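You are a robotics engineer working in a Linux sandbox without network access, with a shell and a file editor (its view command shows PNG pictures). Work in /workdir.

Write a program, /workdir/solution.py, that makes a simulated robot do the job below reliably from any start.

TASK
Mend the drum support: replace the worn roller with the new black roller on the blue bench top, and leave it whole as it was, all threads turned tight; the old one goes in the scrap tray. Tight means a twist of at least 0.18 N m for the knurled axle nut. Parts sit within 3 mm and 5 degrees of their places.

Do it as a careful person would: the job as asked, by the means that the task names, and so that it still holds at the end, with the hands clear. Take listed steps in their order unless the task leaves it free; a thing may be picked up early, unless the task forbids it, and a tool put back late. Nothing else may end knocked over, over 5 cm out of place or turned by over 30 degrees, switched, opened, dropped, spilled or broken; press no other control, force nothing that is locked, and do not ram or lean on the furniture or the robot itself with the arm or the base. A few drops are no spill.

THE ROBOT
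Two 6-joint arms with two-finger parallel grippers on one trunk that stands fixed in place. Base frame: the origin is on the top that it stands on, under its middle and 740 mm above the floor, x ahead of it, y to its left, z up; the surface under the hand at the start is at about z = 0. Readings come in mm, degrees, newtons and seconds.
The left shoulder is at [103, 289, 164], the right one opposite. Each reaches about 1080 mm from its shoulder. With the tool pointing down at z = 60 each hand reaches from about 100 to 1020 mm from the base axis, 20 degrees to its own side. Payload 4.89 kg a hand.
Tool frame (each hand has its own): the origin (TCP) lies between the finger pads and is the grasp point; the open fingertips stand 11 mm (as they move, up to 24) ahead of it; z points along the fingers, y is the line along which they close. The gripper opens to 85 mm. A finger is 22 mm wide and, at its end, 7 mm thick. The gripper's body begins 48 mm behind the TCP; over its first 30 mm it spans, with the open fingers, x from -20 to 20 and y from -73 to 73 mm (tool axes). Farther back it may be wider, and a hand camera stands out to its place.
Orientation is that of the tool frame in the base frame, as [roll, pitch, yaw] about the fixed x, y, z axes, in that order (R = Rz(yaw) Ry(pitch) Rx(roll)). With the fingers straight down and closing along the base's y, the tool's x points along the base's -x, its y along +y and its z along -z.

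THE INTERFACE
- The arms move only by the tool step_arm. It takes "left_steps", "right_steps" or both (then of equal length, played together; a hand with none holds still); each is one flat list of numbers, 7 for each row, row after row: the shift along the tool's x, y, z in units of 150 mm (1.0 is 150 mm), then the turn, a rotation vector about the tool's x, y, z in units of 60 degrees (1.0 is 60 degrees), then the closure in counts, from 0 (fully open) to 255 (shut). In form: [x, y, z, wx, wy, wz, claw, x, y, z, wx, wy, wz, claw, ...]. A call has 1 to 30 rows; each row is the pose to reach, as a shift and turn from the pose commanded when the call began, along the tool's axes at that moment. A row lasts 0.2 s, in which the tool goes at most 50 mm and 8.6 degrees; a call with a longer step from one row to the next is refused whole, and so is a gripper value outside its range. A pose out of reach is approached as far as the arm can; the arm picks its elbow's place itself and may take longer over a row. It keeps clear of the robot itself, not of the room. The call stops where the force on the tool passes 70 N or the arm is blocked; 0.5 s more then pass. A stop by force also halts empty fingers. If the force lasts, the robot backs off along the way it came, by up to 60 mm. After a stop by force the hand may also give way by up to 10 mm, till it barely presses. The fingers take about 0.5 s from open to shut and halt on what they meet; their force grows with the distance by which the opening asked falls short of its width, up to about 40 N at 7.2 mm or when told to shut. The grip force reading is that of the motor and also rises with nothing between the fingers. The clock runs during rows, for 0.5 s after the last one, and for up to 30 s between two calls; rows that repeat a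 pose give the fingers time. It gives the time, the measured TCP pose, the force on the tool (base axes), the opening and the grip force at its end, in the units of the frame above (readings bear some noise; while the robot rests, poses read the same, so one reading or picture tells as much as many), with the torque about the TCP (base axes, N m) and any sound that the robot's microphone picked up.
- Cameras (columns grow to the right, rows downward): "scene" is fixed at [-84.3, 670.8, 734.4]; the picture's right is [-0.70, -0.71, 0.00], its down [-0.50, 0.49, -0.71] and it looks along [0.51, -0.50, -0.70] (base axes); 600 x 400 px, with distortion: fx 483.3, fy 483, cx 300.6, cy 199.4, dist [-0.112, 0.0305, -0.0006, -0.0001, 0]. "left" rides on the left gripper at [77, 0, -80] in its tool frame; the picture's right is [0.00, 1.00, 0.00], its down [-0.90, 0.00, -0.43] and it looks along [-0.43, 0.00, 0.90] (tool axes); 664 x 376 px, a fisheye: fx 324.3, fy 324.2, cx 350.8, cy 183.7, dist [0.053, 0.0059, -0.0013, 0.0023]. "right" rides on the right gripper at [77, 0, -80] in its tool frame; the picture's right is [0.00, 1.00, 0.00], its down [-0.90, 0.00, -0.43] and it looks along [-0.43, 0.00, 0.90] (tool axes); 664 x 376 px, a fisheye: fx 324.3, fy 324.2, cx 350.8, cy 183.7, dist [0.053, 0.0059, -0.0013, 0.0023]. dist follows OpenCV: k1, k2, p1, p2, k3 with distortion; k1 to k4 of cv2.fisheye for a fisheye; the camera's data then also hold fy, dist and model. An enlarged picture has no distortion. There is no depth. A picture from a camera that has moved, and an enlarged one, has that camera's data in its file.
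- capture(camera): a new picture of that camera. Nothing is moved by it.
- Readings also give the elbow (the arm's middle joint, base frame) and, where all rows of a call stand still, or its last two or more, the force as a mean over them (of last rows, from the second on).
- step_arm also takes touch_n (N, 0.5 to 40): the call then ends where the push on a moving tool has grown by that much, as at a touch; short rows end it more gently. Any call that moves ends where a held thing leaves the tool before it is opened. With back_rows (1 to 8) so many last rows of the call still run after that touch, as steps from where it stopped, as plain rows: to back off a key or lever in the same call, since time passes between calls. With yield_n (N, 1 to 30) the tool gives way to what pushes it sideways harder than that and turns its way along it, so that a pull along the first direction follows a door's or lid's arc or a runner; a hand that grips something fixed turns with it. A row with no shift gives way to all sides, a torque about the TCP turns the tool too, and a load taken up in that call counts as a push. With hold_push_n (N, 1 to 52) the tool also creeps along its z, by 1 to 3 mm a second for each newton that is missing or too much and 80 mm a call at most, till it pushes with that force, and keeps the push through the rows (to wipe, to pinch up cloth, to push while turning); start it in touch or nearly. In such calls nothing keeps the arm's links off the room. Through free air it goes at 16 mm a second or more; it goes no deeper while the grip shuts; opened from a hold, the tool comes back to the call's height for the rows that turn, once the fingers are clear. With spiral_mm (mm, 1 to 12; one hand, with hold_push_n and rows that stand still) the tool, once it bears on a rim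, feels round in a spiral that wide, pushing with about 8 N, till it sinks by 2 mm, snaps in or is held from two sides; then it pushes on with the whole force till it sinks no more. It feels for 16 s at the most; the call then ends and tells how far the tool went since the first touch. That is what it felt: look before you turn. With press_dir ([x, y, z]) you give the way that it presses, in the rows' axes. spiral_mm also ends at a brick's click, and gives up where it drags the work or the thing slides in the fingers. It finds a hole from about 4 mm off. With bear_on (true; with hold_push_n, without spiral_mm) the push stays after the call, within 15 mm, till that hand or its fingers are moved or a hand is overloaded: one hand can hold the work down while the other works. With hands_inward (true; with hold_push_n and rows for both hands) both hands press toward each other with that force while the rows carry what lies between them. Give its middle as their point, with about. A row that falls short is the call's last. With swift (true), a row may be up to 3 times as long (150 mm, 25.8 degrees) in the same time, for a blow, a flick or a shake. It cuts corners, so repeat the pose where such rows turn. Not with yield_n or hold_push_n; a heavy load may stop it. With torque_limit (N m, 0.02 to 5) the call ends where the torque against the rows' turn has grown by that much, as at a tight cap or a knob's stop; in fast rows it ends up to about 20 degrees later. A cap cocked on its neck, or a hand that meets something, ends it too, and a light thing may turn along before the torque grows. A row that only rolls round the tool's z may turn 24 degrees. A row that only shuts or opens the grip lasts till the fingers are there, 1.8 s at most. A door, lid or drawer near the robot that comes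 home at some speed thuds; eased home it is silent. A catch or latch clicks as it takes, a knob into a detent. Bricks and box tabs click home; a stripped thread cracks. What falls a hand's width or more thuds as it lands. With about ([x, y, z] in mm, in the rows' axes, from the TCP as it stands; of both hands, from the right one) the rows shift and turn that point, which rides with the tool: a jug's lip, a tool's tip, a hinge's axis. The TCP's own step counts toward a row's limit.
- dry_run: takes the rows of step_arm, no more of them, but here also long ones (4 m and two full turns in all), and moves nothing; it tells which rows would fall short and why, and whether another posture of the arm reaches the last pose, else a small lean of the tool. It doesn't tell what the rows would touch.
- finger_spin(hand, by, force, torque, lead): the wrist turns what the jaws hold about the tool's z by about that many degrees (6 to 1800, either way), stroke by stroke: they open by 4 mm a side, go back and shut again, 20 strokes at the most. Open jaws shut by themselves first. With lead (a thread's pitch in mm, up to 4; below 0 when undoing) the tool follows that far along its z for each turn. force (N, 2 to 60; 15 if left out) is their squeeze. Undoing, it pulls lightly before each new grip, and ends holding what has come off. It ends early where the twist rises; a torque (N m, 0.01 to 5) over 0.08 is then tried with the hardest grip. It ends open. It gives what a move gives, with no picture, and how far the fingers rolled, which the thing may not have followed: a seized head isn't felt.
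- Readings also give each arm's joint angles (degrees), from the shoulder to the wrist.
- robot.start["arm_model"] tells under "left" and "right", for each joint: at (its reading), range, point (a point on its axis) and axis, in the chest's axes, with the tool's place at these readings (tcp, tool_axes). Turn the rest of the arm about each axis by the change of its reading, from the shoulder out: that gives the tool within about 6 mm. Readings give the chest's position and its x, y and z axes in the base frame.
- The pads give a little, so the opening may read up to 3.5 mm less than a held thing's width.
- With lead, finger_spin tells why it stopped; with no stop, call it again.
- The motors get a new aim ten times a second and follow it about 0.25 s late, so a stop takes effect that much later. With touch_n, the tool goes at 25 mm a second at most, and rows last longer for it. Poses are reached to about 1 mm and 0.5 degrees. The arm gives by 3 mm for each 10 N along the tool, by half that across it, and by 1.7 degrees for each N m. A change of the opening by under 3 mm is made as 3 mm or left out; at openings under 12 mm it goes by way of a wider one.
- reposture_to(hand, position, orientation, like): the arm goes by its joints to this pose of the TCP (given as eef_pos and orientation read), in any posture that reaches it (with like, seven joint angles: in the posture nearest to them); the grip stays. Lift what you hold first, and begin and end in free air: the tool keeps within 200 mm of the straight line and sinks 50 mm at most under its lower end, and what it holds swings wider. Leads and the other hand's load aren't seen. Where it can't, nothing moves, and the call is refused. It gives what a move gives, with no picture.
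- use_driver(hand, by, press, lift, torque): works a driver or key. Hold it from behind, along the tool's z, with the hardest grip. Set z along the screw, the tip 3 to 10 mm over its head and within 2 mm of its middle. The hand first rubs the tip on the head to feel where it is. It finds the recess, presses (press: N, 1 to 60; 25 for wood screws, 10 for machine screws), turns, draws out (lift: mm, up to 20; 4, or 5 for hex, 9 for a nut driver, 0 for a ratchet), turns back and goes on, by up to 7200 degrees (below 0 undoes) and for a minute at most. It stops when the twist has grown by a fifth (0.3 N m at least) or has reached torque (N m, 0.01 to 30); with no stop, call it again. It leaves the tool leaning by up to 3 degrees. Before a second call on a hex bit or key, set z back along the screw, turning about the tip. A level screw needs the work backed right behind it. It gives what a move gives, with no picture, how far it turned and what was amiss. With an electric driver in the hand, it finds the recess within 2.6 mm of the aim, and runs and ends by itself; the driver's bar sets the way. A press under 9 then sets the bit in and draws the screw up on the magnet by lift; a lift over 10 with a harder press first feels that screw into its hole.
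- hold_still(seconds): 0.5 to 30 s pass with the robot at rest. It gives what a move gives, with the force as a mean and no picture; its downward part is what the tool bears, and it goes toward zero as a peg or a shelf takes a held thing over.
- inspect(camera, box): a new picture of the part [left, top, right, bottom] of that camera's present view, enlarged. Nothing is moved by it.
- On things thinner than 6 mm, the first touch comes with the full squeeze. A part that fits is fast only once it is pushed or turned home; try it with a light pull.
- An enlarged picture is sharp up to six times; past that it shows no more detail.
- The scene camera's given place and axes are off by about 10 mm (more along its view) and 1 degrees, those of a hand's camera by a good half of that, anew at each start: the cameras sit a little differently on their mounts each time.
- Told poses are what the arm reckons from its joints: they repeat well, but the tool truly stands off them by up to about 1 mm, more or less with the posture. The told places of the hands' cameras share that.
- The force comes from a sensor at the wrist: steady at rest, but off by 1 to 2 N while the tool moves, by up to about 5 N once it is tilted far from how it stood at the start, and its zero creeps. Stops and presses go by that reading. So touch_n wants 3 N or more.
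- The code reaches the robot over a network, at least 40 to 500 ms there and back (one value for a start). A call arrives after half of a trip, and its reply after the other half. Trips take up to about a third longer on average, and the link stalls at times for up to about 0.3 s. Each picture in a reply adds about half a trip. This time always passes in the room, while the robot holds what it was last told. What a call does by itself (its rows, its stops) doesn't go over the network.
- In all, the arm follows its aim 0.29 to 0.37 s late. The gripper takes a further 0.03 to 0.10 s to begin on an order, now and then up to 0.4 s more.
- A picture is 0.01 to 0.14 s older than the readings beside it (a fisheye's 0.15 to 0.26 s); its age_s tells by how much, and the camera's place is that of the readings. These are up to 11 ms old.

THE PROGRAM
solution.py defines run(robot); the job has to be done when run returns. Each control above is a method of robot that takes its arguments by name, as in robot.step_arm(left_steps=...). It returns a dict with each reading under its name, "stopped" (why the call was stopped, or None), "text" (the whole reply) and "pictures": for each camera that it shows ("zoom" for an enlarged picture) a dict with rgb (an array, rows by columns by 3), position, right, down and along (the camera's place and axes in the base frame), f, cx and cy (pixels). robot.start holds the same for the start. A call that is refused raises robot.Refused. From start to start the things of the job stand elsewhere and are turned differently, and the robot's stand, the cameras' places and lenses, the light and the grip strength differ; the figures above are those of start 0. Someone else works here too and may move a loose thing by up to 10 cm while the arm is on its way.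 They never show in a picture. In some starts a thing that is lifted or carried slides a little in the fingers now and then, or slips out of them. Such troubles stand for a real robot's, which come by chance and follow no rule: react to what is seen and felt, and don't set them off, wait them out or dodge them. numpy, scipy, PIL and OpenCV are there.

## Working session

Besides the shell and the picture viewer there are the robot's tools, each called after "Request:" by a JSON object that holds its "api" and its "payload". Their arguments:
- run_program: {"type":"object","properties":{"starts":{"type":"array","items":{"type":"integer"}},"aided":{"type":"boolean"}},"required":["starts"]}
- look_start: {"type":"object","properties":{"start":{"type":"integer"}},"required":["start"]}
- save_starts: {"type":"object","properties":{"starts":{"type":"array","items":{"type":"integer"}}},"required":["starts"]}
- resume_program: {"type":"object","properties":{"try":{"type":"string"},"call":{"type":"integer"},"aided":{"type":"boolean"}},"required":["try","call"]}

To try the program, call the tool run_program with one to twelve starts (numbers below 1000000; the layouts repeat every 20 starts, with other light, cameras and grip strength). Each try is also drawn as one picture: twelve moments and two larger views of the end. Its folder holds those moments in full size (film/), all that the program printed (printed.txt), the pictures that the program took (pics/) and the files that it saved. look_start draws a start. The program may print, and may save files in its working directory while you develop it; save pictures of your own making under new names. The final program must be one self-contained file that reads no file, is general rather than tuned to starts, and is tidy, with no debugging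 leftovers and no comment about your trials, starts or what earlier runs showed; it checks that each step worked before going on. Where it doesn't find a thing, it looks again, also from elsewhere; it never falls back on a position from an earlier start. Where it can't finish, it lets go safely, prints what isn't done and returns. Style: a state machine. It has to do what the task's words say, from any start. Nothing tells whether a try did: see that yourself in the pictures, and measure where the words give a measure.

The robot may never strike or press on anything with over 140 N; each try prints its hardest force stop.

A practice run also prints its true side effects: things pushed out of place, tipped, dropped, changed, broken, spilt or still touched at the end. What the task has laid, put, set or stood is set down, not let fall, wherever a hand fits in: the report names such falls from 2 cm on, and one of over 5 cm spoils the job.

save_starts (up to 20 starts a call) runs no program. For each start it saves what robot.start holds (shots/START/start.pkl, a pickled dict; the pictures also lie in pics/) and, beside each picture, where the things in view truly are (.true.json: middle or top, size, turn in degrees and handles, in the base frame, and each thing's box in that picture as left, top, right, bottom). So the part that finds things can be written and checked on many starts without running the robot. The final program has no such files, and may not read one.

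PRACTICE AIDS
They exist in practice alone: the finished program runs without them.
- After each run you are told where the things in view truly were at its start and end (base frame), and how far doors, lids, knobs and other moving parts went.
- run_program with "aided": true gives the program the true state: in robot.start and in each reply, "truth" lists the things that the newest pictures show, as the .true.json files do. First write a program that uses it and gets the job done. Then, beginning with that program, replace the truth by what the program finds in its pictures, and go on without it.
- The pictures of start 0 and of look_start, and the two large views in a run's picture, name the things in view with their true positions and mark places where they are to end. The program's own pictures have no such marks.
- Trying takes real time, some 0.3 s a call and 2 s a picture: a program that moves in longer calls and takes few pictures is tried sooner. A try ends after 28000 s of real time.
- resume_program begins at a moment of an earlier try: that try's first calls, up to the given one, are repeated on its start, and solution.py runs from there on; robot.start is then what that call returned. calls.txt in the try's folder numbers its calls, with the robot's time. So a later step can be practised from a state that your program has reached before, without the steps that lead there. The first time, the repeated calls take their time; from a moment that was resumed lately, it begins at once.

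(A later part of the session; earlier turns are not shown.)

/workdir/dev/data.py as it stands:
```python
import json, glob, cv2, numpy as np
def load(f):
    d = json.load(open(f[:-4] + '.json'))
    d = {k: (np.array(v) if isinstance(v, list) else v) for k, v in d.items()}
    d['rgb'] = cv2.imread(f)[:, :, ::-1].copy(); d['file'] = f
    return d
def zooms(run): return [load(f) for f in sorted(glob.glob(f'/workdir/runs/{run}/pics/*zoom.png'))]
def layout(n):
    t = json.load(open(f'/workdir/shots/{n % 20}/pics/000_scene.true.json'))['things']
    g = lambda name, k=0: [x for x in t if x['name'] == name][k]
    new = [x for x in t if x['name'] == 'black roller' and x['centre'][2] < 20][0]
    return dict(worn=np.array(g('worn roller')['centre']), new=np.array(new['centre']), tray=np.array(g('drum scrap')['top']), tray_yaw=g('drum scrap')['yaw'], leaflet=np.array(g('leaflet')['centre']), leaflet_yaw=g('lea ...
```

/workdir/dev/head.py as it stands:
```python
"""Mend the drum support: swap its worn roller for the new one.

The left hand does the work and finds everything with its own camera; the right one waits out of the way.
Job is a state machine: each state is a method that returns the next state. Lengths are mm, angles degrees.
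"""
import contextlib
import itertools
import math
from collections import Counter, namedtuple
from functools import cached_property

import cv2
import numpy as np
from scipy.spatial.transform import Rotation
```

```bash
cd /workdir/dev; cat p2_hand.py
```

```text
# ---------------------------------------------------------------- the hand and the room that it needs

HOVER = 140.0           # height of the TCP for looking and carrying


class Trouble(Exception):
    """A step did not work out as meant."""


class GiveUp(Exception):
    """The job cannot be finished."""


class Block:
    """An upright obstacle: a rectangle widened by radius, with a top that may slope along its x."""

    def __init__(self, place, top, radius=0.0, half=(0, 0), yaw=0.0, slope=0.0):
        self.place, self.top, self.radius, self.half, self.yaw, self.slope = at(place, 0), top, radius, half, yaw, slope

    def beside(self, points):
        own = (points - self.place) @ spin(self.yaw)
        return np.linalg.norm(np.maximum(np.abs(own[:, :2]) - self.half, 0), axis=1) - self.radius

    def distance(self, points):
        own = (points - self.place) @ spin(self.yaw)
        above = (own[:, 2] - self.top - self.slope * own[:, 0]) / math.hypot(1, self.slope)
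        return np.maximum(self.beside(points), above)


def fingertip(gap):
    """How far the fingertips stand ahead of the TCP."""
    return np.interp(gap, (18, 30, 56, 85), (24.4, 23.6, 19.9, 11.0))


def hull(gap):
    """Points on the gripper and its camera, in a pose's axes."""
    tip, half, wide = -fingertip(gap), gap / 2, np.interp(gap, (30, 85), (66, 74))
    boxes = [((-97, -37), (-14, 14), (80, 114)), ((30, 53), (-25, 25), (80, 120)), ((-38, 38), (-38, 38), (92, 190))]
    for side in (-1, 1):
        boxes += [((-11, 11), (side * half, side * (half + 7)), (tip, tip + 7)),
                  ((-12, 12), (side * half, side * (half + 14)), (tip + 7, 15)),
                  ((-18, 18), (side * half, side * (half + 14 + wide) / 2), (15, 33)),
                  ((-20, 20), (side * 15, side * wide), (33, 92))]
    return np.vstack([list(itertools.product(*(np.linspace(a, b, 2 + int(abs(b - a) / 22)) for a, b in box)))
                      for box in boxes])


class Hand:
    """One arm with its gripper and camera."""
    FLIP = np.diag([-1.0, 1.0, -1.0])       # from a pose's axes to the tool's
    WRIST_RANGE = 165.0
    SHOULDER, UPPER_ARM, FOREARM = 164.0, 425.0, 392.0

    def __init__(self, robot, side):
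        self.robot, self.side, self.sign = robot, side, 1 if side == 'left' else -1
        self.foot = np.array(robot.start['arm_model'][side]['point'][0], float)
        self.lens = robot.start['pictures'][side]
        self.reading, self.opening, self.width = robot.start, 85.0, None
        self.axes = self.read_axes()
        self.eye = self.axes.T @ (np.array(self.lens['position']) - self.place)
        self.eye_axes = self.axes.T @ camera_axes(self.lens)

    def read(self, name):
        return np.array(self.reading[f'{self.side}_{name}'], float)

    def read_axes(self):
        return Rotation.from_euler('xyz', self.read('orientation'), degrees=True).as_matrix() @ self.FLIP

    @property
    def place(self):
        return self.read('eef_pos')

    @property
    def gap(self):
        return float(self.read('finger_gap'))

    @property
    def pose(self):
        """The measured place with the commanded turn; its yaw counts whole turns of the wrist."""
        rough = self.swing(self.place) + self.sign * self.read('joint angles')[6]
        yaw = rough + wrap(heading(self.axes[:, 1]) - 90 - rough)
        x, _, z = spin(yaw).T @ self.axes[:, 2]
        return Pose(self.place, yaw, math.degrees(math.atan2(x, z)))

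    def swing(self, place):
        """The heading of the arm's plane with the wrist over place: the middle of the hand's range of yaw."""
        return heading(place - self.foot) + self.sign * math.degrees(math.asin(134 / max(apart(place, self.foot), 135)))

    def arm(self, pose):
        """Points along the wrist's housings and the forearm, from the middle of the wrist to the elbow."""
        centre = pose.place + 242 * pose.axes[:, 2]
        across = self.sign * spin(self.swing(centre))[:, 1]
        second = centre - 100 * self.sign * unit(np.cross(across, pose.axes[:, 2]))
        first = second + 128 * across
        shoulder = at(self.foot, self.SHOULDER)
        span, along = np.linalg.norm(first - shoulder), unit(first - shoulder)
        ahead = (self.UPPER_ARM ** 2 - self.FOREARM ** 2 + span ** 2) / (2 * span)
        rise = math.sqrt(max(0, self.UPPER_ARM ** 2 - ahead ** 2))
        elbow = shoulder + ahead * along + rise * self.sign * np.cross(along, across)
        return np.vstack([centre, np.linspace(second, first + 30 * across, 5), np.linspace(first, elbow, 10)])

    def clearance(self, poses, gap, blocks):
        """The least distance from the hand and arm, at these poses, to those blocks that the hand comes down to."""
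        own = hull(gap)
        if self.width:
            own = np.vstack([own, circle(self.width / 2, -29, 12)[0]])
        points = np.vstack([pose.place + own @ pose.axes.T for pose in poses])
        arm = np.vstack([self.arm(pose) for pose in poses])
        return min([999] + [min(block.distance(points).min(), block.distance(arm).min() - 45) for block in blocks
                            if block.top > min(points[:, 2].min() - 1, HOVER / 2)])

    def rows(self, poses):
        tool = self.axes @ self.FLIP
        return [[*tool.T @ (pose.place - self.place) / 150,
                 *Rotation.from_matrix(tool.T @ pose.axes @ self.FLIP).as_rotvec(degrees=True) / 60] for pose in poses]

    def steps(self, rows):
        claw = 255 * (85 - self.opening) / 85
        return {f'{self.side}_steps': [float(value) for row in rows for value in (*row, claw)]}

    def reaches(self, goals):
        """Whether the arm can go through these poses, one after the other."""
        poses = [pose for a, b in zip([self.pose] + goals, goals) for pose in a.toward(b, 400, 90)]
        return 'short' not in self.robot.dry_run(**self.steps(self.rows(poses)))['text']

    def play(self, rows, **options):
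        """One call of step_arm; returns whether it was stopped."""
        self.reading = self.robot.step_arm(**self.steps(rows), **options)
        dbg_call(self, rows, options)  #dbg
        self.axes = self.axes @ self.FLIP @ turn(60 * np.array(rows[-1][3:])) @ self.FLIP
        if Rotation.from_matrix(self.axes.T @ self.read_axes()).magnitude() > math.radians(1.2):
            self.axes = self.read_axes()
        if self.width and self.gap < self.width - 3.5:
            self.width = None
            raise Trouble('it slipped out of the fingers')
        if 'short by' in self.reading['text'] or (self.reading['stopped'] and not options):
            raise Trouble('the arm was held up on its way')
        return bool(self.reading['stopped'])

    def move(self, goal, step=36.0, **options):
        """Go straight to goal, step mm a row; returns whether a touch ended it."""
        poses = self.pose.toward(goal, step)
        count = math.ceil(len(poses) / 22)
        for k in range(count):
            some = poses[k * len(poses) // count:(k + 1) * len(poses) // count]
            if self.play(self.rows(some + some[-1:]), **options):
                return True
        return False

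    def roll(self, degrees, rise=0.0, **options):
        """Turn about the tool, anticlockwise from above, while rising; returns whether it was stopped."""
        count = max(1, math.ceil(abs(degrees) / 23))
        return self.play([[0, 0, -rise * k / count / 150, 0, 0, -degrees * k / count / 60]
                          for k in range(1, count + 1)], **options)

    def stay(self, count=1, **options):
        return self.play([[0] * 6] * count, **options)

    def open(self, gap):
        self.opening, self.width = gap, None
        self.stay()

    def grip(self, width):
        """Shut the fingers; returns whether they hold something of that width."""
        self.opening = 0.0
        self.stay()
        if abs(self.gap - width) < 2.5:
            self.width = self.gap
        return self.width is not None

    def look(self, half, point=None):
        """An undistorted picture, half radians to each side of point or of the camera's axis."""
        middle = np.array([self.lens['cx'], self.lens['cy']])
        if point is not None:
            x, y, z = self.eye_axes.T @ (self.axes.T @ (point - self.place) - self.eye)
            middle = middle + self.lens['f'] * np.array([math.atan2(x, z), math.atan2(y, z)])
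        size = self.lens['rgb'].shape[1::-1]
        box = np.clip([middle - half * self.lens['f'], middle + half * self.lens['f']], 0, size)
        picture = self.robot.inspect(camera=self.side, box=[int(v) for v in box.ravel()])['pictures']['zoom']
        # The camera's place is reckoned from the TCP's, so that what it sees is in the frame that the hand moves in.
        return {**picture, 'position': self.place + camera_axes(picture) @ self.eye_axes.T @ self.eye}
```

```bash
cd /workdir/dev; sed -n 1,340p p3_job.py
```

```text
# ---------------------------------------------------------------- the job

AXLE_TIP = 80.0
TRAY_FLOOR = 4.0
PITCH, THREAD_TURNS = 1.25, 6.0
STROKE = 2 * Hand.WRIST_RANGE
TIGHT = 0.32            # N m
WIDE, CLOSE = 0.8, 0.43
WAITING = Pose(np.array([300.0, -200.0, 650.0]), 0, 0)
VANTAGES = [Pose(np.array(place, float), yaw, tilt) for place, yaw, tilt in (
    ((350, 190, 380), 0, 12), ((360, -30, 360), 0, 12), ((480, 300, 380), 0, 12), ((470, -170, 340), 0, 0),
    ((330, 330, 330), 0, 20), ((400, 100, 360), -90, 12), ((400, 0, 340), 80, 0), ((560, 50, 400), 0, 25))]
YAWS = range(-240, 181, 15)
STEEPEST = 45           # tilt of the hand over the bench
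MENDED = [NEW, RING, NUT, CAP]
MOST_VISITS = 14        # to one state for one part

Spot = namedtuple('Spot', 'place yaw')


class Grip(namedtuple('Grip', 'offset pitch')):
    """A held part's middle and lean, in the hand's axes."""

    @property
    def plain(self):
        return abs(self.pitch) < 6 and abs(self.offset[0]) < 3.5

    @property
    def slant(self):
        """The most upright of the part's stable leans that the hand can give it over the bench."""
        return math.copysign(90, self.pitch) * math.ceil((abs(self.pitch) - STEEPEST - 1) / 90)


class Job:
    def __init__(self, robot):
        self.hand, self.other = Hand(robot, 'left'), Hand(robot, 'right')
        self.troubles = (Trouble, robot.Refused)
        self.mount, self.calibrated = np.zeros(6), False
        self.overview = []                      # the wide pictures of the last survey
        self.plate = self.axle = self.tray = self.leaflet = None
        self.stack = [WORN, RING, NUT, CAP]     # what is on the axle, from the bottom up
        self.fastened = set()                   # of these, what has been turned tight or pressed home
        self.loose = {}                         # how the parts on the bench rest
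        self.scrapped = False
        self.part = None                        # the part being worked on
        self.grip = None                        # how it is held
        self.last_seen = None                   # where to begin looking for it, while it is missing
        self.visits = Counter()

    def run(self):
        state = self.prepare
        try:
            while state:
                self.visits[state.__name__, self.part] += state != self.choose
                if self.visits[state.__name__, self.part] > MOST_VISITS:
                    raise GiveUp(f'no headway in the step "{state.__name__}"')
                dbg('==', state.__name__, self.part and self.part.name, self.hand.reading['time'])  #dbg
                try:
                    state = state()
                except self.troubles as trouble:
                    print(f'{self.part.name if self.part else "Setting up"}: {trouble}.')
                    state = self.recover
        except GiveUp as reason:
            self.give_up(reason)

    # ------------------------------------------------------------ seeing

    def view(self, half, point=None):
        return View(self.hand.look(half, point), self.mount)

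    def take_stock(self):
        """Find the things of the job in the overview; returns the names of those that have never shown."""
        views = [View(picture, self.mount) for picture in self.overview]

        def best(pattern, step, yaws=(0,)):
            return max((scan([view], pattern, (320, 40), 480, step, yaws) for view in views), key=lambda found: found[2])

        missing = []
        place, yaw, score = best(BRACKET_PATTERN, 4, np.arange(-60, 61, 3))
        dbg('bracket', place, yaw, score)  #dbg
        if score > 0.72:
            ends = {end: place + spin(yaw) @ (0, end * Plate.SPAN / 2, 0) for end in (-1, 1)}
            self.plate = self.plate or Plate(max(ends, key=lambda end: evidence(
                views, 'brown', circle(24, 42, 24, ends[end])[0]).mean()))
            self.axle = Spot(ends[self.plate.end], yaw)
        else:
            missing.append('drum support')
        place, yaw, score = scan(views, LEAFLET_PATTERN, (450, 50), 380, 4, np.arange(-40, 41, 2))
        dbg('leaflet', place, yaw, score)  #dbg
        if score > 0.5:
            self.leaflet = Spot(place, yaw)
        place, yaw, score = best(TRAY_PATTERN, 4, np.arange(-90, 90, 5))
        dbg('tray', place, yaw, score)  #dbg
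        if score > (0.55 if self.tray else 0.75):
            self.tray = Spot(place, yaw)
        elif not self.scrapped:
            missing.append('scrap tray')
        if not self.calibrated:
            place, _, score = best(NEW_PATTERN, 3)
            dbg('new roller', place, score)  #dbg
            if score > 0.7:
                self.loose[NEW] = NEW.resting(place)
            else:
                missing.append(NEW.name)
        return missing

    def find_plate(self, view):
        """Measure anew where the axle stands, from the bracket's plate about it."""
        def sights(x):
            return [view.sight(at(x, 0), spin(x[2]))]

        start = [*self.axle.place[:2], self.axle.yaw]
        shift = best_shift(view, self.plate, sights(start)[0], 60)
        x, (share,) = fit(start, (15, 15, 4), [(view, self.plate)], sights, [shift], (7, 4, 3, 2.5))
        dbg('plate', x, share)  #dbg
        if share < 0.4:
            raise Trouble('the bracket is not where it was')
        self.axle = Spot(at(x, 0), x[2])

    def find_standing(self, rest):
        """Look at the part where it should stand; returns how it does."""
        found, share = refine([self.view(CLOSE, rest.place)], self.part, rest, (8, 8, 0, 0, 0), 50)
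        dbg('standing', self.part.name, rest.place, found.place, share)  #dbg
        if share < 0.55:
            raise Trouble('it does not show at its place')
        return Pose(at(found.place, rest.place[2]), 0, 0)

    def find_on_axle(self):
        """Go over the axle and look; returns the height of the part's middle on it, or None."""
        part, views = self.part, [self.over_axle()]
        rises = np.arange(-2, AXLE_TIP + part.height / 2 + 2 - part.seat)[:, None] * UP
        rough, _ = best_place(views, part, Pose(at(self.axle.place, part.seat), 0, 0), rises)
        found, share = refine(views, part, rough, (0.5, 0.5, 3, 0, 0))
        dbg('on axle', part.name, found.place - at(self.axle.place, part.seat), share)  #dbg
        return found.place[2] if share > 0.5 else None

    def find_grip(self, view):
        """How the held part sits in the fingers, or None. The cap is too small for its distance to be seen well."""
        part, pose = self.part, self.hand.pose
        held = Pose(pose.place + pose.axes @ self.grip.offset, pose.yaw, pose.tilt + self.grip.pitch)
        found, share = refine([view], Pinched(part), held, (6, 1, 0 if part is CAP else 3, 0, 8), 50)
        grip = Grip(pose.axes.T @ (found.place - pose.place), found.slant(pose.yaw) - pose.tilt)
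        dbg('grip', part.name, *grip, share, 'was', *self.grip, 'vs axle', (found.place - self.axle.place)[:2])  #dbg
        if part is CAP:
            return grip if share > 0.35 and apart(grip.offset, self.grip.offset) < 1.5 else None
        return grip if share > 0.7 else None

    def examine(self, place):
        """Look at a place from three sides; returns how the part rests there, or None."""
        self.hand.opening = 85.0
        views, yaws = [], []
        for _ in range(3):
            pose = self.hover_for([Pose(at(place, HOVER), yaw, tilt) for yaw in YAWS for tilt in (0, -20, 20)
                                   if all(abs(wrap(yaw - old)) >= 75 for old in yaws)], 12)
            if pose:
                yaws.append(pose.yaw)
                views.append(self.view(CLOSE, at(place, 10)))
        if len(views) < 2:
            return None
        floors = np.array([at(place[:2] + shift, 0) for shift in lattice(*[np.arange(-45, 46)] * 2)])
        floors[:, 2] = np.max([(block.beside(floors) <= 0) * block.top for block in self.blocks()], 0)
        dbg_keep(self, views, place, floors)  #dbg
        rest, share = locate(views, self.part, floors[floors[:, 2] < 45])
        dbg('located', rest, share)  #dbg
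        if share < 0.55 or apart(rest.place, place) > 35:
            return None
        tilt = self.part.folded(rest.tilt)
        yaw, tilt = rest.yaw + 180 * (tilt < 0), abs(tilt)
        if abs(tilt - 90 * round(tilt / 90)) < 8:
            tilt = 90 * round(tilt / 90)
        floor = rest.place[2] - self.part.lowest(tilt)
        return self.part.resting(rest.place, floor * (floor > 2.5), yaw, tilt)

    def leads(self):
        """Places where the missing part may be, the likeliest first; the hand goes round to look for more."""
        def doubt(place):
            ray = np.linspace(view.eye, place, 80)
            known = any(block.distance(ray).min() < 0 for block in self.blocks() if block.radius or block.slope)
            return apart(place, self.last_seen) + 1000 * known

        yield self.last_seen
        if apart(self.last_seen, self.axle.place) < 200:
            yield self.axle.place
        for vantage in [Pose(at(self.last_seen + (60, 0, 0), 330), 0, 12)] + VANTAGES:
            if self.travel(vantage):
                view = self.view(WIDE)
                dbg('patches', *['%.0f,%.0f:%.0f' % (*p[:2], doubt(p)) for p in sorted(view.patches(self.part), key=doubt)[:8]])  #dbg
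                yield from [place for place in sorted(view.patches(self.part), key=doubt)[:3] if doubt(place) < 1000]

    # ------------------------------------------------------------ finding the way

    def blocks(self):
        """All that the hand has to keep clear of, but for the part being worked on."""
        blocks = [Block(rest.place, rest.place[2] + part.lowest(rest.tilt), part.radius + 3 * (rest.tilt > 0))
                  for part, rest in self.loose.items() if part is not self.part]
        if self.leaflet:
            place, yaw = self.leaflet
            blocks += [Block(place + spin(yaw) @ (75, 0, 0), 135, half=(79, 214), yaw=yaw, slope=1.73),
                       Block(place + spin(yaw) @ (175, 0, 0), 267, half=(22, 214), yaw=yaw)]
        if self.tray:
            place, yaw = self.tray
            blocks.append(Block(place, TRAY_FLOOR, half=(68, 53), yaw=yaw))
            for middle, half in (((68, 0), (3, 55)), ((0, 53), (70, 3))):
                blocks += [Block(place + side * spin(yaw) @ at(middle, 0), 29, half=half, yaw=yaw) for side in (-1, 1)]
        if self.axle:
            place, yaw = self.axle
            span = spin(yaw) @ (0, -self.plate.end * Plate.SPAN, 0)
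            blocks += [Block(place + span / 2, Plate.TOP, half=(Plate.HALF, 140), yaw=yaw),
                       Block(place + span / 2 + spin(yaw) @ (36, 0, 0), 20, half=(3, 140), yaw=yaw)]
            for axle, stack in ((place, self.stack), (place + span, MENDED)):
                blocks += [Block(axle, AXLE_TIP, 6)] + [Block(axle, part.seat + part.height / 2, part.radius) for part in stack]
        return blocks

    def routes(self, goal):
        """Ways to goal that keep clear of everything, the plainest first."""
        here, blocks = self.hand.pose, self.blocks()
        for rise in (0, 70, 140, 210):
            z = max(here.place[2], goal.place[2], HOVER - 2) + rise
            a, b = here.at_height(z), goal.at_height(z)
            ways = [[a, b], [a, Pose(a.place, b.yaw, b.tilt), b], [a, Pose(b.place, a.yaw, a.tilt), b]]
            if rise == 0 and here.place[2] > HOVER - 5:
                ways[0] = []
            for way in ways:
                stops = [here] + way + [goal]
                legs = [(p, q) for p, q in zip(stops, stops[1:]) if len(p.toward(q, 3, 1)) > 1 or q is goal]
                poses = [pose for p, q in legs for pose in p.toward(q, 25, 15) if pose.place[2] > HOVER - 5]
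                if self.hand.clearance(poses + [goal], max(self.hand.opening, self.hand.gap), blocks) > 10:
                    yield [q for _, q in legs]

    def travel(self, goal, then=()):
        """Go to goal if there is a way, and the poses in then are in reach from it; returns whether it went."""
        for route in itertools.islice(self.routes(goal), 0, 6, 2):
            if self.hand.reaches(route + list(then)):
                for pose in route:
                    self.hand.move(pose)
                return True
        return False

    def ranked(self, poses):
        """Those of the poses that leave room for the open fingers, the most comfortable first."""
        hand, blocks, costs = self.hand, self.blocks(), {}
        for k, pose in enumerate(poses):
            wrist = hand.arm(pose)[0]
            if abs(pose.yaw - hand.swing(wrist)) < hand.WRIST_RANGE and apart(wrist, hand.foot) > 250:
                way = [pose, pose.raised(15), pose.raised(40), pose.at_height(HOVER)]
                room = hand.clearance(way, self.part.opening, blocks)
                cramped = 12 * max(0, 14 - room) + 3 * max(0, 275 - apart(wrist, hand.foot))
                if room > 2:
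                    costs[k] = abs(pose.yaw) / 2 + cramped + 3 * abs(pose.tilt) + 150 * (abs(pose.tilt) > 5)
        return [poses[k] for k in sorted(costs, key=costs.get)]

    def in_reach(self, poses, limit):
        """The best of the poses, as far as they have room and are in reach."""
        return (pose for pose in self.ranked(poses)[:limit] if self.hand.reaches([pose.at_height(250), pose]))

    def hover_for(self, poses, limit=40):
        """Go to hover over the best of the poses that can be had, and return it; None if there is none."""
        for pose in self.in_reach(poses, limit):
            if self.travel(pose.at_height(HOVER), [pose]):
                dbg('hover for', *pose)  #dbg
                return pose
        return None

    def over_axle(self):
        """Hover over the axle and look at it."""
        yaw = self.axle.yaw
        if not any(self.travel(Pose(at(self.axle.place, HOVER), yaw + aside, 0)) for aside in (0, -30, 30)):
            raise Trouble('the axle is out of reach')
        view = self.view(CLOSE, at(self.axle.place, 75))
        self.find_plate(view)
        return view

    def free_spots(self):
        """Bare places on the bench, the nearest to the axle first, but none that the camera sees behind it."""
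        views = [View(picture, self.mount) for picture in self.overview]
        shifts = lattice(*[np.arange(-300, 301, 20)] * 2)
        shifts = shifts[(shifts[:, 0] < 0) | (np.abs(shifts[:, 1]) > 70)]
        spots = np.array([self.axle.place + spin(self.axle.yaw) @ at(shift, 0) for shift in shifts])
        spots = spots[np.min([block.beside(spots) for block in self.blocks()], 0) > self.part.radius + 38]
        for spot in sorted(spots, key=lambda spot: apart(spot, self.axle.place)):
            bare = evidence(views, 'blue', np.vstack([circle(radius, 0, 12, spot)[0] for radius in (15, 40)])).mean()
            if bare > 0.8 and apart(spot, self.hand.foot) > 280 and apart(spot, (0, 0)) > 160:
                yield spot

    # ------------------------------------------------------------ taking hold and letting go

    def grip_on(self, rest, pose):
        """The grip that a hand at pose gets on the resting part."""
        return Grip(pose.axes.T @ (rest.place - pose.place), self.part.folded(rest.slant(pose.yaw) - pose.tilt))

    def holding(self, rest, yaw, tilt, aside=0):
        """The pose that takes the resting part, with the fingers off its floor both now and when it is set down."""
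        part, pose = self.part, Pose(rest.place, yaw, tilt)
        grip, own = self.grip_on(rest, pose), hull(2 * part.radius)
        offset = np.array([aside, 0, 5 * (rest.tilt > 20) - part.depth])
        for up, least in ((lean(-tilt) @ UP, 1.5 - part.lowest(rest.tilt)),
                          (lean(grip.pitch - grip.slant) @ UP, -0.5 - part.lowest(grip.slant))):
            offset -= up * max(0, least - ((own - offset) @ up).min())
        return pose.shifted(-pose.axes @ offset)

    def grasps(self, rest):
        """Two lists of poses that take the resting part: those that set it most upright, then any that move it."""
        tilts = [0, -15, 15, -25, 25, -35, 35] + [-STEEPEST, STEEPEST] * (rest.tilt > 0)
        yaws = rest.yaw + np.arange(-360, 361, 180) if 20 < rest.tilt < 160 else YAWS
        ways = list(itertools.product(yaws, tilts))
        slants = [abs(self.grip_on(rest, Pose(rest.place, *way)).slant) for way in ways]
        yield [self.holding(rest, *way) for way, slant in zip(ways, slants) if slant == min(slants)]
        if rest.tilt == 90:
            ways += [(yaw + 90, 0) for yaw in yaws]
        yield [self.holding(rest, *way, aside) for way in ways if abs(way[1]) < 20 for aside in (0, -5.5, 5.5)]

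    def carrying(self, middle, yaw, slant=0):
        """The pose that has the held part's middle there, and the part upright but for slant."""
        pose = Pose(middle, yaw, slant - self.grip.pitch)
        return pose.shifted(-pose.axes @ self.grip.offset)

    def lower(self, goal):
        """Feel the way down to goal with nothing expected in between; the last stretch corrects the aim."""
        for pose in (goal.raised(8), goal):
            if self.hand.move(pose, touch_n=5):
                raise Trouble('the hand met something on its way down')

    def take(self, pose, rest):
        """Go down round the resting part and grip it."""
        self.lower(pose)
        by_its_ends = abs(pose.axes[:, 1] @ rest.axes[:, 2]) > 0.7
        if not self.hand.grip(self.part.height if by_its_ends else 2 * self.part.radius):
            raise Trouble('the fingers did not find it')
        self.grip = self.grip_on(rest, Pose(self.hand.place, pose.yaw, pose.tilt))

    def take_on_axle(self, end=None):
        """Grip the topmost part on the axle; with end, the wrist starts at that end of its range."""
        part, hand = self.part, self.hand
        hand.opening = part.opening
        height = self.find_on_axle()
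        if height is None:
            self.stack.pop()
            raise Trouble('it does not show on the axle')
```

```bash
cd /workdir/dev; sed -n 341,700p p3_job.py; cat dbg.py drill.py rec.sh log.sh
```

```text
        rest = Pose(at(self.axle.place, part.seat if abs(height - part.seat) < 1 else height), 0, 0)
        if end:
            hand.roll(hand.swing(hand.place) + end * hand.WRIST_RANGE - hand.pose.yaw)
        self.take(Pose(rest.place + part.depth * UP, hand.pose.yaw, 0), rest)

    def regrip(self, end):
        """Take the nut anew with the wrist at one end of its range."""
        hand = self.hand
        hand.open(NUT.opening)
        hand.roll(hand.swing(hand.place) + end * hand.WRIST_RANGE - hand.pose.yaw)
        if not hand.grip(2 * NUT.radius):
            raise Trouble('the fingers did not find it')

    def set_down(self, pose):
        """Lower the held part till it stands, let go and rise; returns whether it stood just at pose."""
        hand = self.hand
        if hand.move(pose.raised(24), touch_n=5):
            raise Trouble('the hand met something on its way down')
        if not hand.move(pose.raised(-6), 1.5, touch_n=3):
            raise Trouble('it met nothing to stand on')
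        dbg('set down', hand.place - pose.place)  #dbg
        early = hand.place[2] - pose.place[2]
        hand.open(self.part.opening)
        hand.move(hand.pose.at_height(HOVER), 25)
        return abs(early) < 3

    # ------------------------------------------------------------ states: getting ready

    def prepare(self):
        for hand in (self.other, self.hand):
            hand.move(Pose(at(hand.place, 400), 0, 0))
        self.other.move(WAITING)
        return self.survey

    def survey(self):
        """Look over the bench, from more places as long as something is missing."""
        self.overview, missing = [], ['bench']
        for vantage in VANTAGES:
            if self.travel(vantage):
                self.overview.append(self.hand.look(WIDE))
                missing = self.take_stock() if len(self.overview) > 1 else missing
            if not missing:
                return self.choose if self.calibrated else self.calibrate
        raise GiveUp('could not find the ' + ' and the '.join(missing))

    def calibrate(self):
        """Learn how the camera sits on the hand, from views of the worn roller's cap and plate from several sides."""
        place, yaw = self.axle
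        views = []
        for pose in [Pose(at(place + spin(yaw) @ (0, -45, 0), 215), yaw, 0)] + [
                Pose(at(place, HOVER), yaw + aside, 0) for aside in (-100, 70, 0)]:
            if self.travel(pose):
                views.append(self.view(CLOSE, at(place, 60)))
        if len(views) < 3:
            raise Trouble('the axle is out of reach')
        items = [(view, shape) for shape in (CAP, self.plate) for view in views]

        def sights(x):
            return [view.sight(at(x[6:8], CAP.seat * (shape is CAP)), spin(x[8]), x[:6]) for view, shape in items]

        start, spread = [*self.mount, *place[:2], yaw], (6, 6, 6, 0.7, 0.7, 0.7, 15, 15, 4)
        caps = [scan([view], SEATED_CAP_PATTERN, place, 45, 1)[0] for view in views]
        shifts = [view.pixel(at(cap, 84)) - view.pixel(at(place, 84)) for view, cap in zip(views, caps)]
        rough, _ = fit(start, spread, items[:len(views)], sights, shifts, ())
        shifts = [best_shift(view, shape, sight, 30 if shape is CAP else 60)
                  for (view, shape), sight in zip(items, sights(rough))]
        x, shares = fit(rough, spread, items, sights, shifts)
        dbg('calibrated', rough, x, np.array(shares))  #dbg
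        if np.median(shares) < 0.5 or min(shares) < 0.25:
            raise Trouble('the views of the axle do not agree')
        self.mount = x[:6]
        self.take_stock()
        self.axle, self.calibrated = Spot(at(x[6:8], 0), x[8]), True
        return self.choose

    def choose(self):
        """Settle what is next."""
        top = self.stack[-1] if self.stack else None
        wanted = MENDED[len(self.stack):][:1] if self.scrapped else [WORN]
        if self.last_seen is not None:
            return self.search
        if self.hand.width:
            if self.part not in wanted or not self.grip.plain:
                return self.park
            return self.scrap if self.part is WORN else self.put_on
        rest = self.loose.get(self.part)
        if rest and (rest.tilt or rest.place[2] > self.part.height / 2):
            return self.pick_up
        if self.stack != MENDED[:len(self.stack)]:
            self.part = top
            return self.unscrew if top is NUT else self.take_off
        if top in (NUT, CAP) and top not in self.fastened:
            self.part = top
            return self.screw_on if top is NUT else self.press_home
        if not wanted:
            return self.finish
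        self.part = wanted[0]
        return self.pick_up

    # ------------------------------------------------------------ states: taking apart

    def take_off(self):
        self.take_on_axle()
        return self.lift_off

    def unscrew(self):
        """Turn the nut up its thread till a light pull lifts it."""
        hand = self.hand
        self.take_on_axle(-1)
        for _ in range(12):
            hand.roll(STROKE, PITCH * STROKE / 360)
            if hand.place[2] - NUT.depth > NUT.seat + PITCH * (THREAD_TURNS - 0.5):
                held = hand.pose
                if not hand.move(held.raised(5), 1, touch_n=3):
                    return self.lift_off
                hand.move(held)
            self.regrip(-1)
        raise Trouble('it does not come off the thread')

    def lift_off(self):
        """Draw the gripped part off the axle."""
        hand = self.hand
        hand.move(hand.pose.raised(8), 1.5, touch_n=20)
        if hand.move(hand.pose.at_height(HOVER), touch_n=5):
            raise Trouble('it sticks on the axle')
        self.stack.pop()
        return self.choose

    def park(self):
        """Set the held part on a free spot, upright if the grip allows, else so that it can be turned from there."""
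        part, slant = self.part, self.grip.slant
        for spot in itertools.islice(self.free_spots(), 30):
            middle = at(spot, part.lowest(slant))
            yaws = YAWS
            if slant:
                next_grasps = [self.holding(Pose(middle, yaw, slant), yaw, math.copysign(STEEPEST, slant)) for yaw in YAWS]
                yaws = [pose.yaw for pose in self.in_reach(next_grasps, 8)]
            pose = self.hover_for([self.carrying(middle, yaw, slant) for yaw in yaws], 3)
            if pose:
                if self.set_down(pose) and abs(self.grip.pitch) < 40 and not self.visits['put_on', part]:
                    self.loose[part] = part.resting(spot)
                else:
                    self.last_seen = spot
                return self.choose
        raise Trouble('there is no free spot for it')

    def scrap(self):
        """Stand the worn roller in the tray."""
        pose = self.hover_for([self.carrying(at(self.tray.place, TRAY_FLOOR + WORN.lowest(slant)), yaw, slant)
                               for yaw in YAWS for slant in (0, -12, 12, -22, 22)], 60)
        if not pose:
            raise Trouble('the tray is out of reach')
        place, yaw, score = scan([self.view(WIDE)], TRAY_SIDES_PATTERN, self.tray.place, 130, 2, np.arange(-90, 90, 3))
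        dbg('tray', place, yaw, score)  #dbg
        if score < 0.45 or apart(place, self.tray.place) > 15:
            raise Trouble('the tray is not where it was')
        self.set_down(pose)
        self.find_standing(WORN.resting(self.tray.place, TRAY_FLOOR))
        self.part, self.scrapped = None, True
        return self.choose

    # ------------------------------------------------------------ states: putting together

    def pick_up(self):
        """Take the part from where it rests."""
        part, hand, rest = self.part, self.hand, self.loose[self.part]
        hand.opening = part.opening
        pose = next(filter(None, map(self.hover_for, self.grasps(rest))), None)
        if not pose and part is WORN and apart(rest.place, self.tray.place) < 55:
            del self.loose[part]
            self.part, self.scrapped = None, True
            return self.choose
        if not pose:
            raise Trouble('it is out of reach')
        if not rest.tilt:
            self.loose[part] = self.find_standing(rest)
        shift = self.loose[part].place - rest.place
        if np.linalg.norm(shift) > 8:
            return self.pick_up
        self.take(pose.shifted(shift), self.loose[part])
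        del self.loose[part]
        hand.move(hand.pose.at_height(HOVER), 20)
        return self.choose

    def put_on(self):
        """Bring the held part down over the axle till it rests."""
        part, hand = self.part, self.hand
        grip = self.find_grip(self.over_axle())
        self.grip = grip or self.grip
        if not grip or not grip.plain:
            return self.park
        yaw, attempt = hand.pose.yaw, self.visits['put_on', part]
        aim = self.axle.place + (attempt > 3) * spin(90 * attempt + yaw) @ (1.2, 0, 0)
        seated = self.carrying(at(aim, part.seat + {NUT: PITCH * THREAD_TURNS, CAP: 3}.get(part, 0)), yaw)
        self.lower(self.carrying(at(aim, AXLE_TIP + part.height / 2 + 3), yaw))
        goal = seated.raised(-6)
        for push in (4, 6, 8, 8):
            before = hand.place[2]
            touched = hand.move(goal, 2, touch_n=push)
            dbg('put on', touched, hand.place - seated.place)  #dbg
            if not touched:
                break
            if hand.place[2] - seated.place[2] < 2.5:
                self.stack.append(part)
                return self.press_home if part is CAP else self.let_go
            if push > 6 and before - hand.place[2] < 1:
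                break
            goal = Pose(at(hand.place + 0.15 * hand.read('ft_force'), goal.place[2]), goal.yaw, goal.tilt)
        print(f'{part.name}: it did not go down on the axle.')
        if hand.move(hand.pose.at_height(HOVER), touch_n=6):
            self.stack.append(part)
            raise Trouble('it sticks on the axle')
        return self.put_on if attempt % 2 else self.park

    def screw_on(self):
        """Run the nut down its thread and turn it tight."""
        hand = self.hand
        self.take_on_axle(1)
        for _ in range(12):
            if hand.roll(-STROKE, -PITCH * STROKE / 360, torque_limit=0.1) and self.tighten():
                self.fastened.add(NUT)
                return self.let_go
            self.regrip(1)
        raise Trouble('it does not come tight')

    def tighten(self):
        """Turn on in small steps; returns whether the twist rose to tight."""
        hand = self.hand
        if hand.pose.yaw - hand.swing(hand.place) < 60 - hand.WRIST_RANGE:
            self.regrip(1)
        for _ in range(14):
            hand.roll(-4)
            if hand.read('wrist_torque')[2] > TIGHT:
                return True
        return False

    def press_home(self):
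        """Push the cap down, harder each time, till it snaps on or will go no farther."""
        hand = self.hand
        if not hand.width:
            self.take_on_axle()
        bottom = self.carrying(at(self.axle.place, CAP.seat), 0).place[2] - 10
        for push in (10, 17, 25):
            hand.move(hand.pose.at_height(bottom), 1, touch_n=push)
            dbg('press', push, hand.place[2] - bottom - 10)  #dbg
            if 'snap' in hand.reading['text']:
                break
        self.fastened.add(CAP)
        return self.let_go

    def let_go(self):
        """Leave the part on the axle."""
        hand = self.hand
        hand.open(self.part.opening)
        hand.move(hand.pose.at_height(HOVER), 25)
        hand.roll(self.axle.yaw - hand.pose.yaw)
        return self.check

    def check(self):
        """See that the part sits at its place on the axle; if not, it has to come off again."""
        part = self.part
        if part is NUT and NUT not in self.fastened:
            return self.choose
        height = self.find_on_axle()
        if height is not None and abs(height - part.seat) < 2:
            return self.choose
        print(f'{part.name}: it does not sit at its place.')
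        self.fastened.discard(part)
        return self.unscrew if part is NUT else self.take_off

    # ------------------------------------------------------------ states: trouble and the end

    def recover(self):
        """Get the hand free, note whether the part is now missing, and look over the bench again."""
        hand, part = self.hand, self.part
        if part in self.stack or not hand.width:
            hand.open(max(hand.gap, part.opening if part else 0))
        if part and not hand.width and part not in self.stack and self.last_seen is None:
            self.last_seen = at(self.loose.pop(part, hand).place, 0)
        if hand.place[2] < HOVER:
            hand.move(hand.pose.at_height(HOVER), touch_n=10)
        return self.survey

    def search(self):
        """Follow up one lead after the other till the missing part is found."""
        tried = []
        for place in self.leads():
            if all(apart(place, old) > 22 for old in tried):
                tried.append(place)
                if apart(place, self.axle.place) < 30 and self.find_on_axle() is not None:
                    self.stack.append(self.part)
                    self.last_seen = None
                    return self.check
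                rest = self.examine(place)
                if rest:
                    self.loose[self.part], self.last_seen = rest, None
                    return self.choose
        raise GiveUp(f'could not find the {self.part.name}')

    def give_up(self, reason):
        """Set down what is held, get clear and say what is not done."""
        hand = self.hand
        for step in (lambda: hand.width and self.part not in self.stack and self.park(),
                     lambda: hand.width and hand.move(hand.pose.at_height(10), 2, touch_n=3),
                     lambda: hand.open(min(hand.gap + 14, 85)),
                     lambda: hand.move(hand.pose.at_height(max(hand.place[2], HOVER)), touch_n=10)):
            with contextlib.suppress(*self.troubles):
                step()
        mounted = self.stack if self.scrapped else []
        undone = [f'the {part.name} is not fitted' for part in MENDED
                  if part not in mounted or part in {NUT, CAP} - self.fastened]
        undone += ['the worn roller is not in the scrap tray'] * (not self.scrapped)
        print(f'Gave up: {reason}. Not done: {", ".join(undone) or "the last check"}.')

    def finish(self):
        self.hand.move(self.hand.pose.at_height(250))
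        print('The drum support is mended.')


def run(robot):
    Job(robot).run()


np.set_printoptions(precision=2, suppress=True, linewidth=200)
def dbg(*a):
    print('   ', *[round(float(v), 2) if isinstance(v, (float, np.floating)) else v for v in a])
def dbg_call(h, rows, options):
    r = h.reading
    extra = ' | '.join(l for l in r['text'].split('\n') if not l.startswith(('left_', 'right_', 'head pan', 'chest', 'time', 'left joints', 'right joints', 'stopped')))
    st = (r['stopped'] or '').replace('the force on the tool changed by as much as was asked', 'TOUCH').replace("; the commanded pose now lies on the row's line, as far along as the tool got", '')
    print('        . t%.1f n%d %s p%s o%s F%s T%s g%.1f j%.0f %s %s' % (r['time'], len(rows), options or '', h.place, h.read('orientation'), h.read('ft_force'), h.read('wrist_torque'), h.gap, h.read('joint angles')[6], st[:200], extra[:400]))
_look = Hand.look
class _Spy:
    def __init__(s, r): s.r = r; s.Refused = r.Refused; s.start = r.start; s.seen = {}
    def __getattr__(s, k): return getattr(s.r, k)
    def dry_run(s, **k):
        r = s.r.dry_run(**k)
        if 'short' in r['text']: print('        ? ' + r['text'][10:150])
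        return r
    def inspect(s, **k):
        r = s.r.inspect(**k)
        out = []
        _truth.clear(); _truth['things'] = r.get('truth', [])
        for t in r.get('truth', []):
            if t['name'] == 'drum scrap': continue
            d = '%s %s y%d t%d' % (t['name'], [round(v, 1) for v in t.get('centre', t.get('top'))], t['yaw'], t.get('tilt') or 0)
            if d not in s.seen: out.append(d)
            s.seen[d] = 1
        print('        # picture', '; '.join(out))
        return r
_run = run
def run(robot): _run(_Spy(robot))
import sys as _sys
_run2 = run
def run(robot):
    keep = _sys.stdout; _sys.stdout = open('log.txt', 'w', buffering=1)
    try: _run2(robot)
    finally:
        _sys.stdout.close(); _sys.stdout = keep
        print(''.join(l for l in open('log.txt') if not l.startswith(' '))[-600:])
import pickle as _pickle
_kept = []
_truth = {}
def dbg_keep(job, views, place, floors):
    _kept.append(dict(part=job.part.name, place=place, floors=floors.astype('f4'), mount=job.mount, pictures=_pictures[-len(views):], truth=dict(_truth), time=job.hand.reading['time']))
    _pickle.dump(_kept, open('kept.pkl', 'wb'))
_pictures = []
def _look2(self, half, point=None):
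    p = _look(self, half, point)
    _pictures.append(dict({k: v for k, v in p.items() if k != 'rgb'}, index=len(_pictures)))
    _pickle.dump(_pictures, open('pictures.pkl', 'wb'))
    return p
Hand.look = _look2
# practice only: lets carried parts fall, tumbling, to exercise the recovery
_play = Hand.play
_drill = dict(left=4, busy=False, rng=None, last=-99)
def _play2(self, rows, **options):
    before = self.pose
    r = _play(self, rows, **options)
    d = _drill
    d['rng'] = d['rng'] or np.random.default_rng(int(abs(self.robot.start['left_eef_pos'][0] * 1000)) + SEED)
    rng = d['rng']
    if self.width and not d['busy'] and d['left'] and self.place[2] > 130 and abs(self.pose.tilt) < 10 and self.reading['time'] > d['last'] + 20 and rng.random() < (0.5 if self.width < 20 else 0.22):
        d['busy'] = True; d['left'] -= 1
        here = self.pose
        k = rng.random()
        drop = Pose(at(here.place + k * (before.place - here.place) + rng.normal(0, 10, 3), 145), here.yaw, rng.choice([0, 25, 40, 55]))
        dbg('!! drill drop', self.width, *drop)
        try:
            if self.reaches([drop]):
                self.move(drop)
            self.open(self.gap + 20); self.opening = 0; self.move(Pose(self.place, here.yaw, 0))
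        finally:
            d['busy'] = False; d['last'] = self.reading['time']
        raise Trouble('(drill) it was let fall')
    return r
Hand.play = _play2
SEED = 0
#!/bin/bash
# rec.sh run [width]: the recovery's story
grep -v "^        [.?] " /workdir/runs/$1/log.txt | grep -E "^[a-zA-Z]|!!|located|patches|== (search|pick_up|park|put_on|scrap|finish)|# picture .|set down" | sed -E 's/^ *//; s/  */ /g; s/\[ /[/g; s/Pose\(place=array\(//; s/np.float64//g; s/([0-9]\.[0-9])[0-9]+/\1/g; s/# picture/#/; s/\.0\b//g; s/(black roller|keeper ring|knurled axle nut|fluff cap) \[[-0-9]+, [-0-9]+, (29|48|60|79)\] y-(90|89|91) t0;? ?//g; s/(leaflet|scrap tray|drum support bracket) [^;]*;? ?//g' | grep -v "^# *$" | uniq | cut -c1-${2:-150}
#!/bin/bash
# log.sh run from to : the calls between two robot times
awk -v a=$2 -v b=$3 '/^        \. t/{t=substr($2,2)+0} t>=a && t<=b' /workdir/runs/$1/log.txt | sed 's/^ *//; s/  */ /g; s/\[ /[/g' | cut -c1-${4:-260}
```

```bash
cd /workdir/dev; cat off.py t_loc.py t_patch.py; ls ../runs
```

```text
"""offline helpers"""
import re
from data import *
src=''.join(open(f'/workdir/dev/{f}.py').read() for f in ('head','p1_vision','p2_hand','p3_job'))
exec(open('/workdir/dev/head.py').read()); exec(src); exec(open('/workdir/dev/dbg.py').read())
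def log(run):
    """for each picture: state, last tcp, orientation, following lines"""
    out=[]; state=None; p=o=None; cur=None; mount=np.zeros(6)
    arr=lambda s: np.array([float(v) for v in s.split()])
    for l in open(f'/workdir/runs/{run}/log.txt'):
        l=l.strip()
        if l.startswith('=='): state=l[3:]
        elif l.startswith('. t'):
            p=arr(re.search(r' p\[(.*?)\]',l)[1]); o=arr(re.search(r' o\[(.*?)\]',l)[1]); t=float(l.split()[1][1:]); cur=None
        elif l.startswith('# picture'):
            cur=dict(state=state,p=p,o=o,t=t,truth=l[9:],after=[]); out.append(cur)
        elif cur is not None: cur['after'].append(l)
        if l.startswith('calibrated'): mount=arr(re.findall(r'\[(.*?)\]',l)[-2])[:6]
    files=sorted(glob.glob(f'/workdir/runs/{run}/pics/*zoom.png'))
    for d,f in zip(out,files): d['file']=f
    return out,mount
def overlay(view,items,colour=(0,255,0),im=None):
    im=view.rgb[:,:,::-1].astype('u1').copy() if im is None else im
    for shape,sight in items:
        for p in drawn(shape,sight)[1]: cv2.circle(im,tuple(np.round(p*16).astype(int)),11,colour,-1,cv2.LINE_AA,4)
    return im
def sheet(ims,cols,out='/workdir/tmp/m.png',scale=1):
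    h=max(i.shape[0] for i in ims); w=max(i.shape[1] for i in ims); rows=-(-len(ims)//cols); M=np.zeros((rows*h,cols*w,3),'u1')
    for k,im in enumerate(ims): M[k//cols*h:k//cols*h+im.shape[0],k%cols*w:k%cols*w+im.shape[1]]=im
    cv2.imwrite(out,cv2.resize(M,None,fx=scale,fy=scale,interpolation=cv2.INTER_AREA) if scale!=1 else M)
import pickle
_st=pickle.load(open('/workdir/shots/0/start.pkl','rb')); _j=_st['pictures']['left']
E0=camera_axes(_j).T@(np.array(_j['position'])-_st['left_eef_pos'])
def pic(run,d):
    p=load(d['file']); p['position']=d['p']+camera_axes(p)@E0
    return p
def kept(run):
    files=sorted(glob.glob(f'/workdir/runs/{run}/pics/*zoom.png'))
    out=pickle.load(open(f'/workdir/runs/{run}/kept.pkl','rb'))
    for k in out:
        k['views']=[View(dict(p,rgb=cv2.imread(files[p['index']])[:,:,::-1].copy()),k['mount']) for p in k['pictures']]
        k['part']=PARTS[k['part']]; k['run']=run
    return out
PARTS={p.name:p for p in (CAP,NUT,RING,WORN,NEW)}
def calib(views,place,yaw=0):
    PL=Plate(); items=[(v,s) for s in (CAP,PL) for v in views]
    sights=lambda x:[v.sight(at(x[6:8],CAP.seat*(s is CAP)),spin(x[8]),x[:6]) for v,s in items]
    start,spread=[0]*6+[*place[:2],yaw],(6,6,6,.7,.7,.7,15,15,4)
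    caps=[scan([v],SEATED_CAP_PATTERN,place,45,1)[0] for v in views]
    sh=[v.pixel(at(c,84))-v.pixel(at(place,84)) for v,c in zip(views,caps)]
    rough,_=fit(start,spread,items[:len(views)],sights,sh,())
    sh=[best_shift(v,s,g,30 if s is CAP else 60) for (v,s),g in zip(items,sights(rough))]
    return fit(rough,spread,items,sights,sh,(10,7,4,3,2.5))
NAMES={'fluff cap':CAP,'knurled axle nut':NUT,'keeper ring':RING,'worn roller':WORN,'black roller':NEW}
def story(run):
    """every picture with its view and the last told places of the loose parts"""
    files=sorted(glob.glob(f'/workdir/runs/{run}/pics/*zoom.png')); P=pickle.load(open(f'/workdir/runs/{run}/pictures.pkl','rb'))
    lg,mount=log(run); loose={}
    for d,p,f in zip(lg,P,files):
        for n,c,y,t in re.findall(r'([a-z ]+) \[(.*?)\] y(-?\d+) t(\d+)',d['truth']):
            n=n.strip(); c=np.array(c.split(','),float)
            if n in NAMES and (n!='black roller' or c[2]!=29) and not (abs(c[2]-NAMES[n].seat)<1.1): 
                loose[NAMES[n]]=(c,int(y),int(t))
        d['loose']={k:v for k,v in loose.items() if v[0][2]<45}; d['pic']=p; d['mount']=mount; d['wide']=p['f']<500
        yield d
def view_of(d): return View(dict(d['pic'],rgb=cv2.imread(d['file'])[:,:,::-1].copy()),d['mount'])
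from off import *
import sys,time,multiprocessing
cv2.setNumThreads(1)
def one(run):
    out=[]
    try: K=kept(run)
    except FileNotFoundError: return out
    for k in K:
        part=k['part']; fl=k['floors'].astype(float); n=int(len(fl)**.5)
        if n==91:
            idx=np.round(np.arange(0,91,1.5)).astype(int); g=fl.reshape(91,91,3)[idx][:,idx].copy(); g[...,:2]=k['place'][:2]+lattice(*[np.arange(-45,46,1.5)]*2).reshape(61,61,2); fl=g.reshape(-1,3)
        fl=fl[fl[:,2]<45]
        tr=[t for t in k['truth']['things'] if NAMES.get(t['name']) is part and apart(t['centre'],k['place'])<60 and abs(t['centre'][2]-part.seat)>1.1]
        t0=time.time(); f=sorted(locate(k['views'],part,fl),key=lambda f:-f[1]); r,q=f[0]
        other=[g[1] for g in f if g[0].axes[:,2]@r.axes[:,2]<.8 and not(part.symmetric and g[0].axes[:,2]@r.axes[:,2]<-.8)]
        s='%s t%d %s '%(run[-2:],k['time'],part.name[:5])
        if tr: t=tr[0]; s+='true t%d d%d err%s'%(t.get('tilt') or 0,apart(t['centre'],k['place']),np.round(r.place-t['centre'],1))
        else: s+='none'
        out.append(s+' -> t%.0f q%.2f 2nd %.2f'%(r.tilt,q,max(other+[0])))
    return out
runs=[r.split('/')[-1] for a in sys.argv[1:] for r in sorted(glob.glob('/workdir/runs/'+a+'*'))]
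with multiprocessing.Pool(8) as p:
    for o in p.map(one,runs): print('\n'.join(re.sub(' +',' ',l) for l in o))
from off import *
import collections,sys
res=collections.defaultdict(list); miss=[]
for run in sorted(glob.glob('/workdir/runs/'+sys.argv[1]+'*')):
    run=run.split('/')[-1]; seen=collections.Counter()
    for d in story(run):
        if not d['wide'] or d['state'].split()[0] not in('search','survey'): continue
        v=None
        for part,(c,y,t) in d['loose'].items():
            key=(part,tuple(c),tuple(np.round(d['p'],-1)))
            if seen[key]: continue
            seen[key]=1; v=v or view_of(d); px=v.pixel(c)
            if not(10<px[0]<v.rgb.shape[1]-10 and 10<px[1]<v.rgb.shape[0]*.58): continue
            ps=v.patches(part); ok=any(apart(p,c)<part.radius*.6+5 for p in ps); res[part.name].append(ok); res[part.name+' n'].append(len(ps))
            if not ok:
                x,y=px.astype(int); im=cv2.copyMakeBorder(v.rgb[:,:,::-1].astype('u1'),40,40,40,40,0)[y:y+80,x:x+80]; m=cv2.copyMakeBorder((v.kinds[part.colour]>0).astype('u1')*255,40,40,40,40,0)[y:y+80,x:x+80]
                im=np.hstack([im,np.dstack([m]*3)]); cv2.putText(im,run[-2:]+part.name[:5],(0,10),0,.35,(0,255,0)); miss.append(im)
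for k,v in res.items(): print(k,len(v),round(np.mean(v),2))
sheet(miss[:42],6,scale=1.3)
002_start0
003_start0
004_start0
005_start1
006_start0
007_start0
008_start0
009_start0
010_start0
011_start1
011_start12
011_start16
011_start7
012_start2
012_start23
012_start24
012_start25
012_start26
012_start33
012_start34
012_start39
013_start0
014_start0
015_start5
016_start41
016_start42
016_start43
016_start44
016_start47
016_start52
016_start53
016_start59
017_start43
018_start60
018_start61
018_start62
018_start63
018_start65
018_start66
018_start68
018_start70
```

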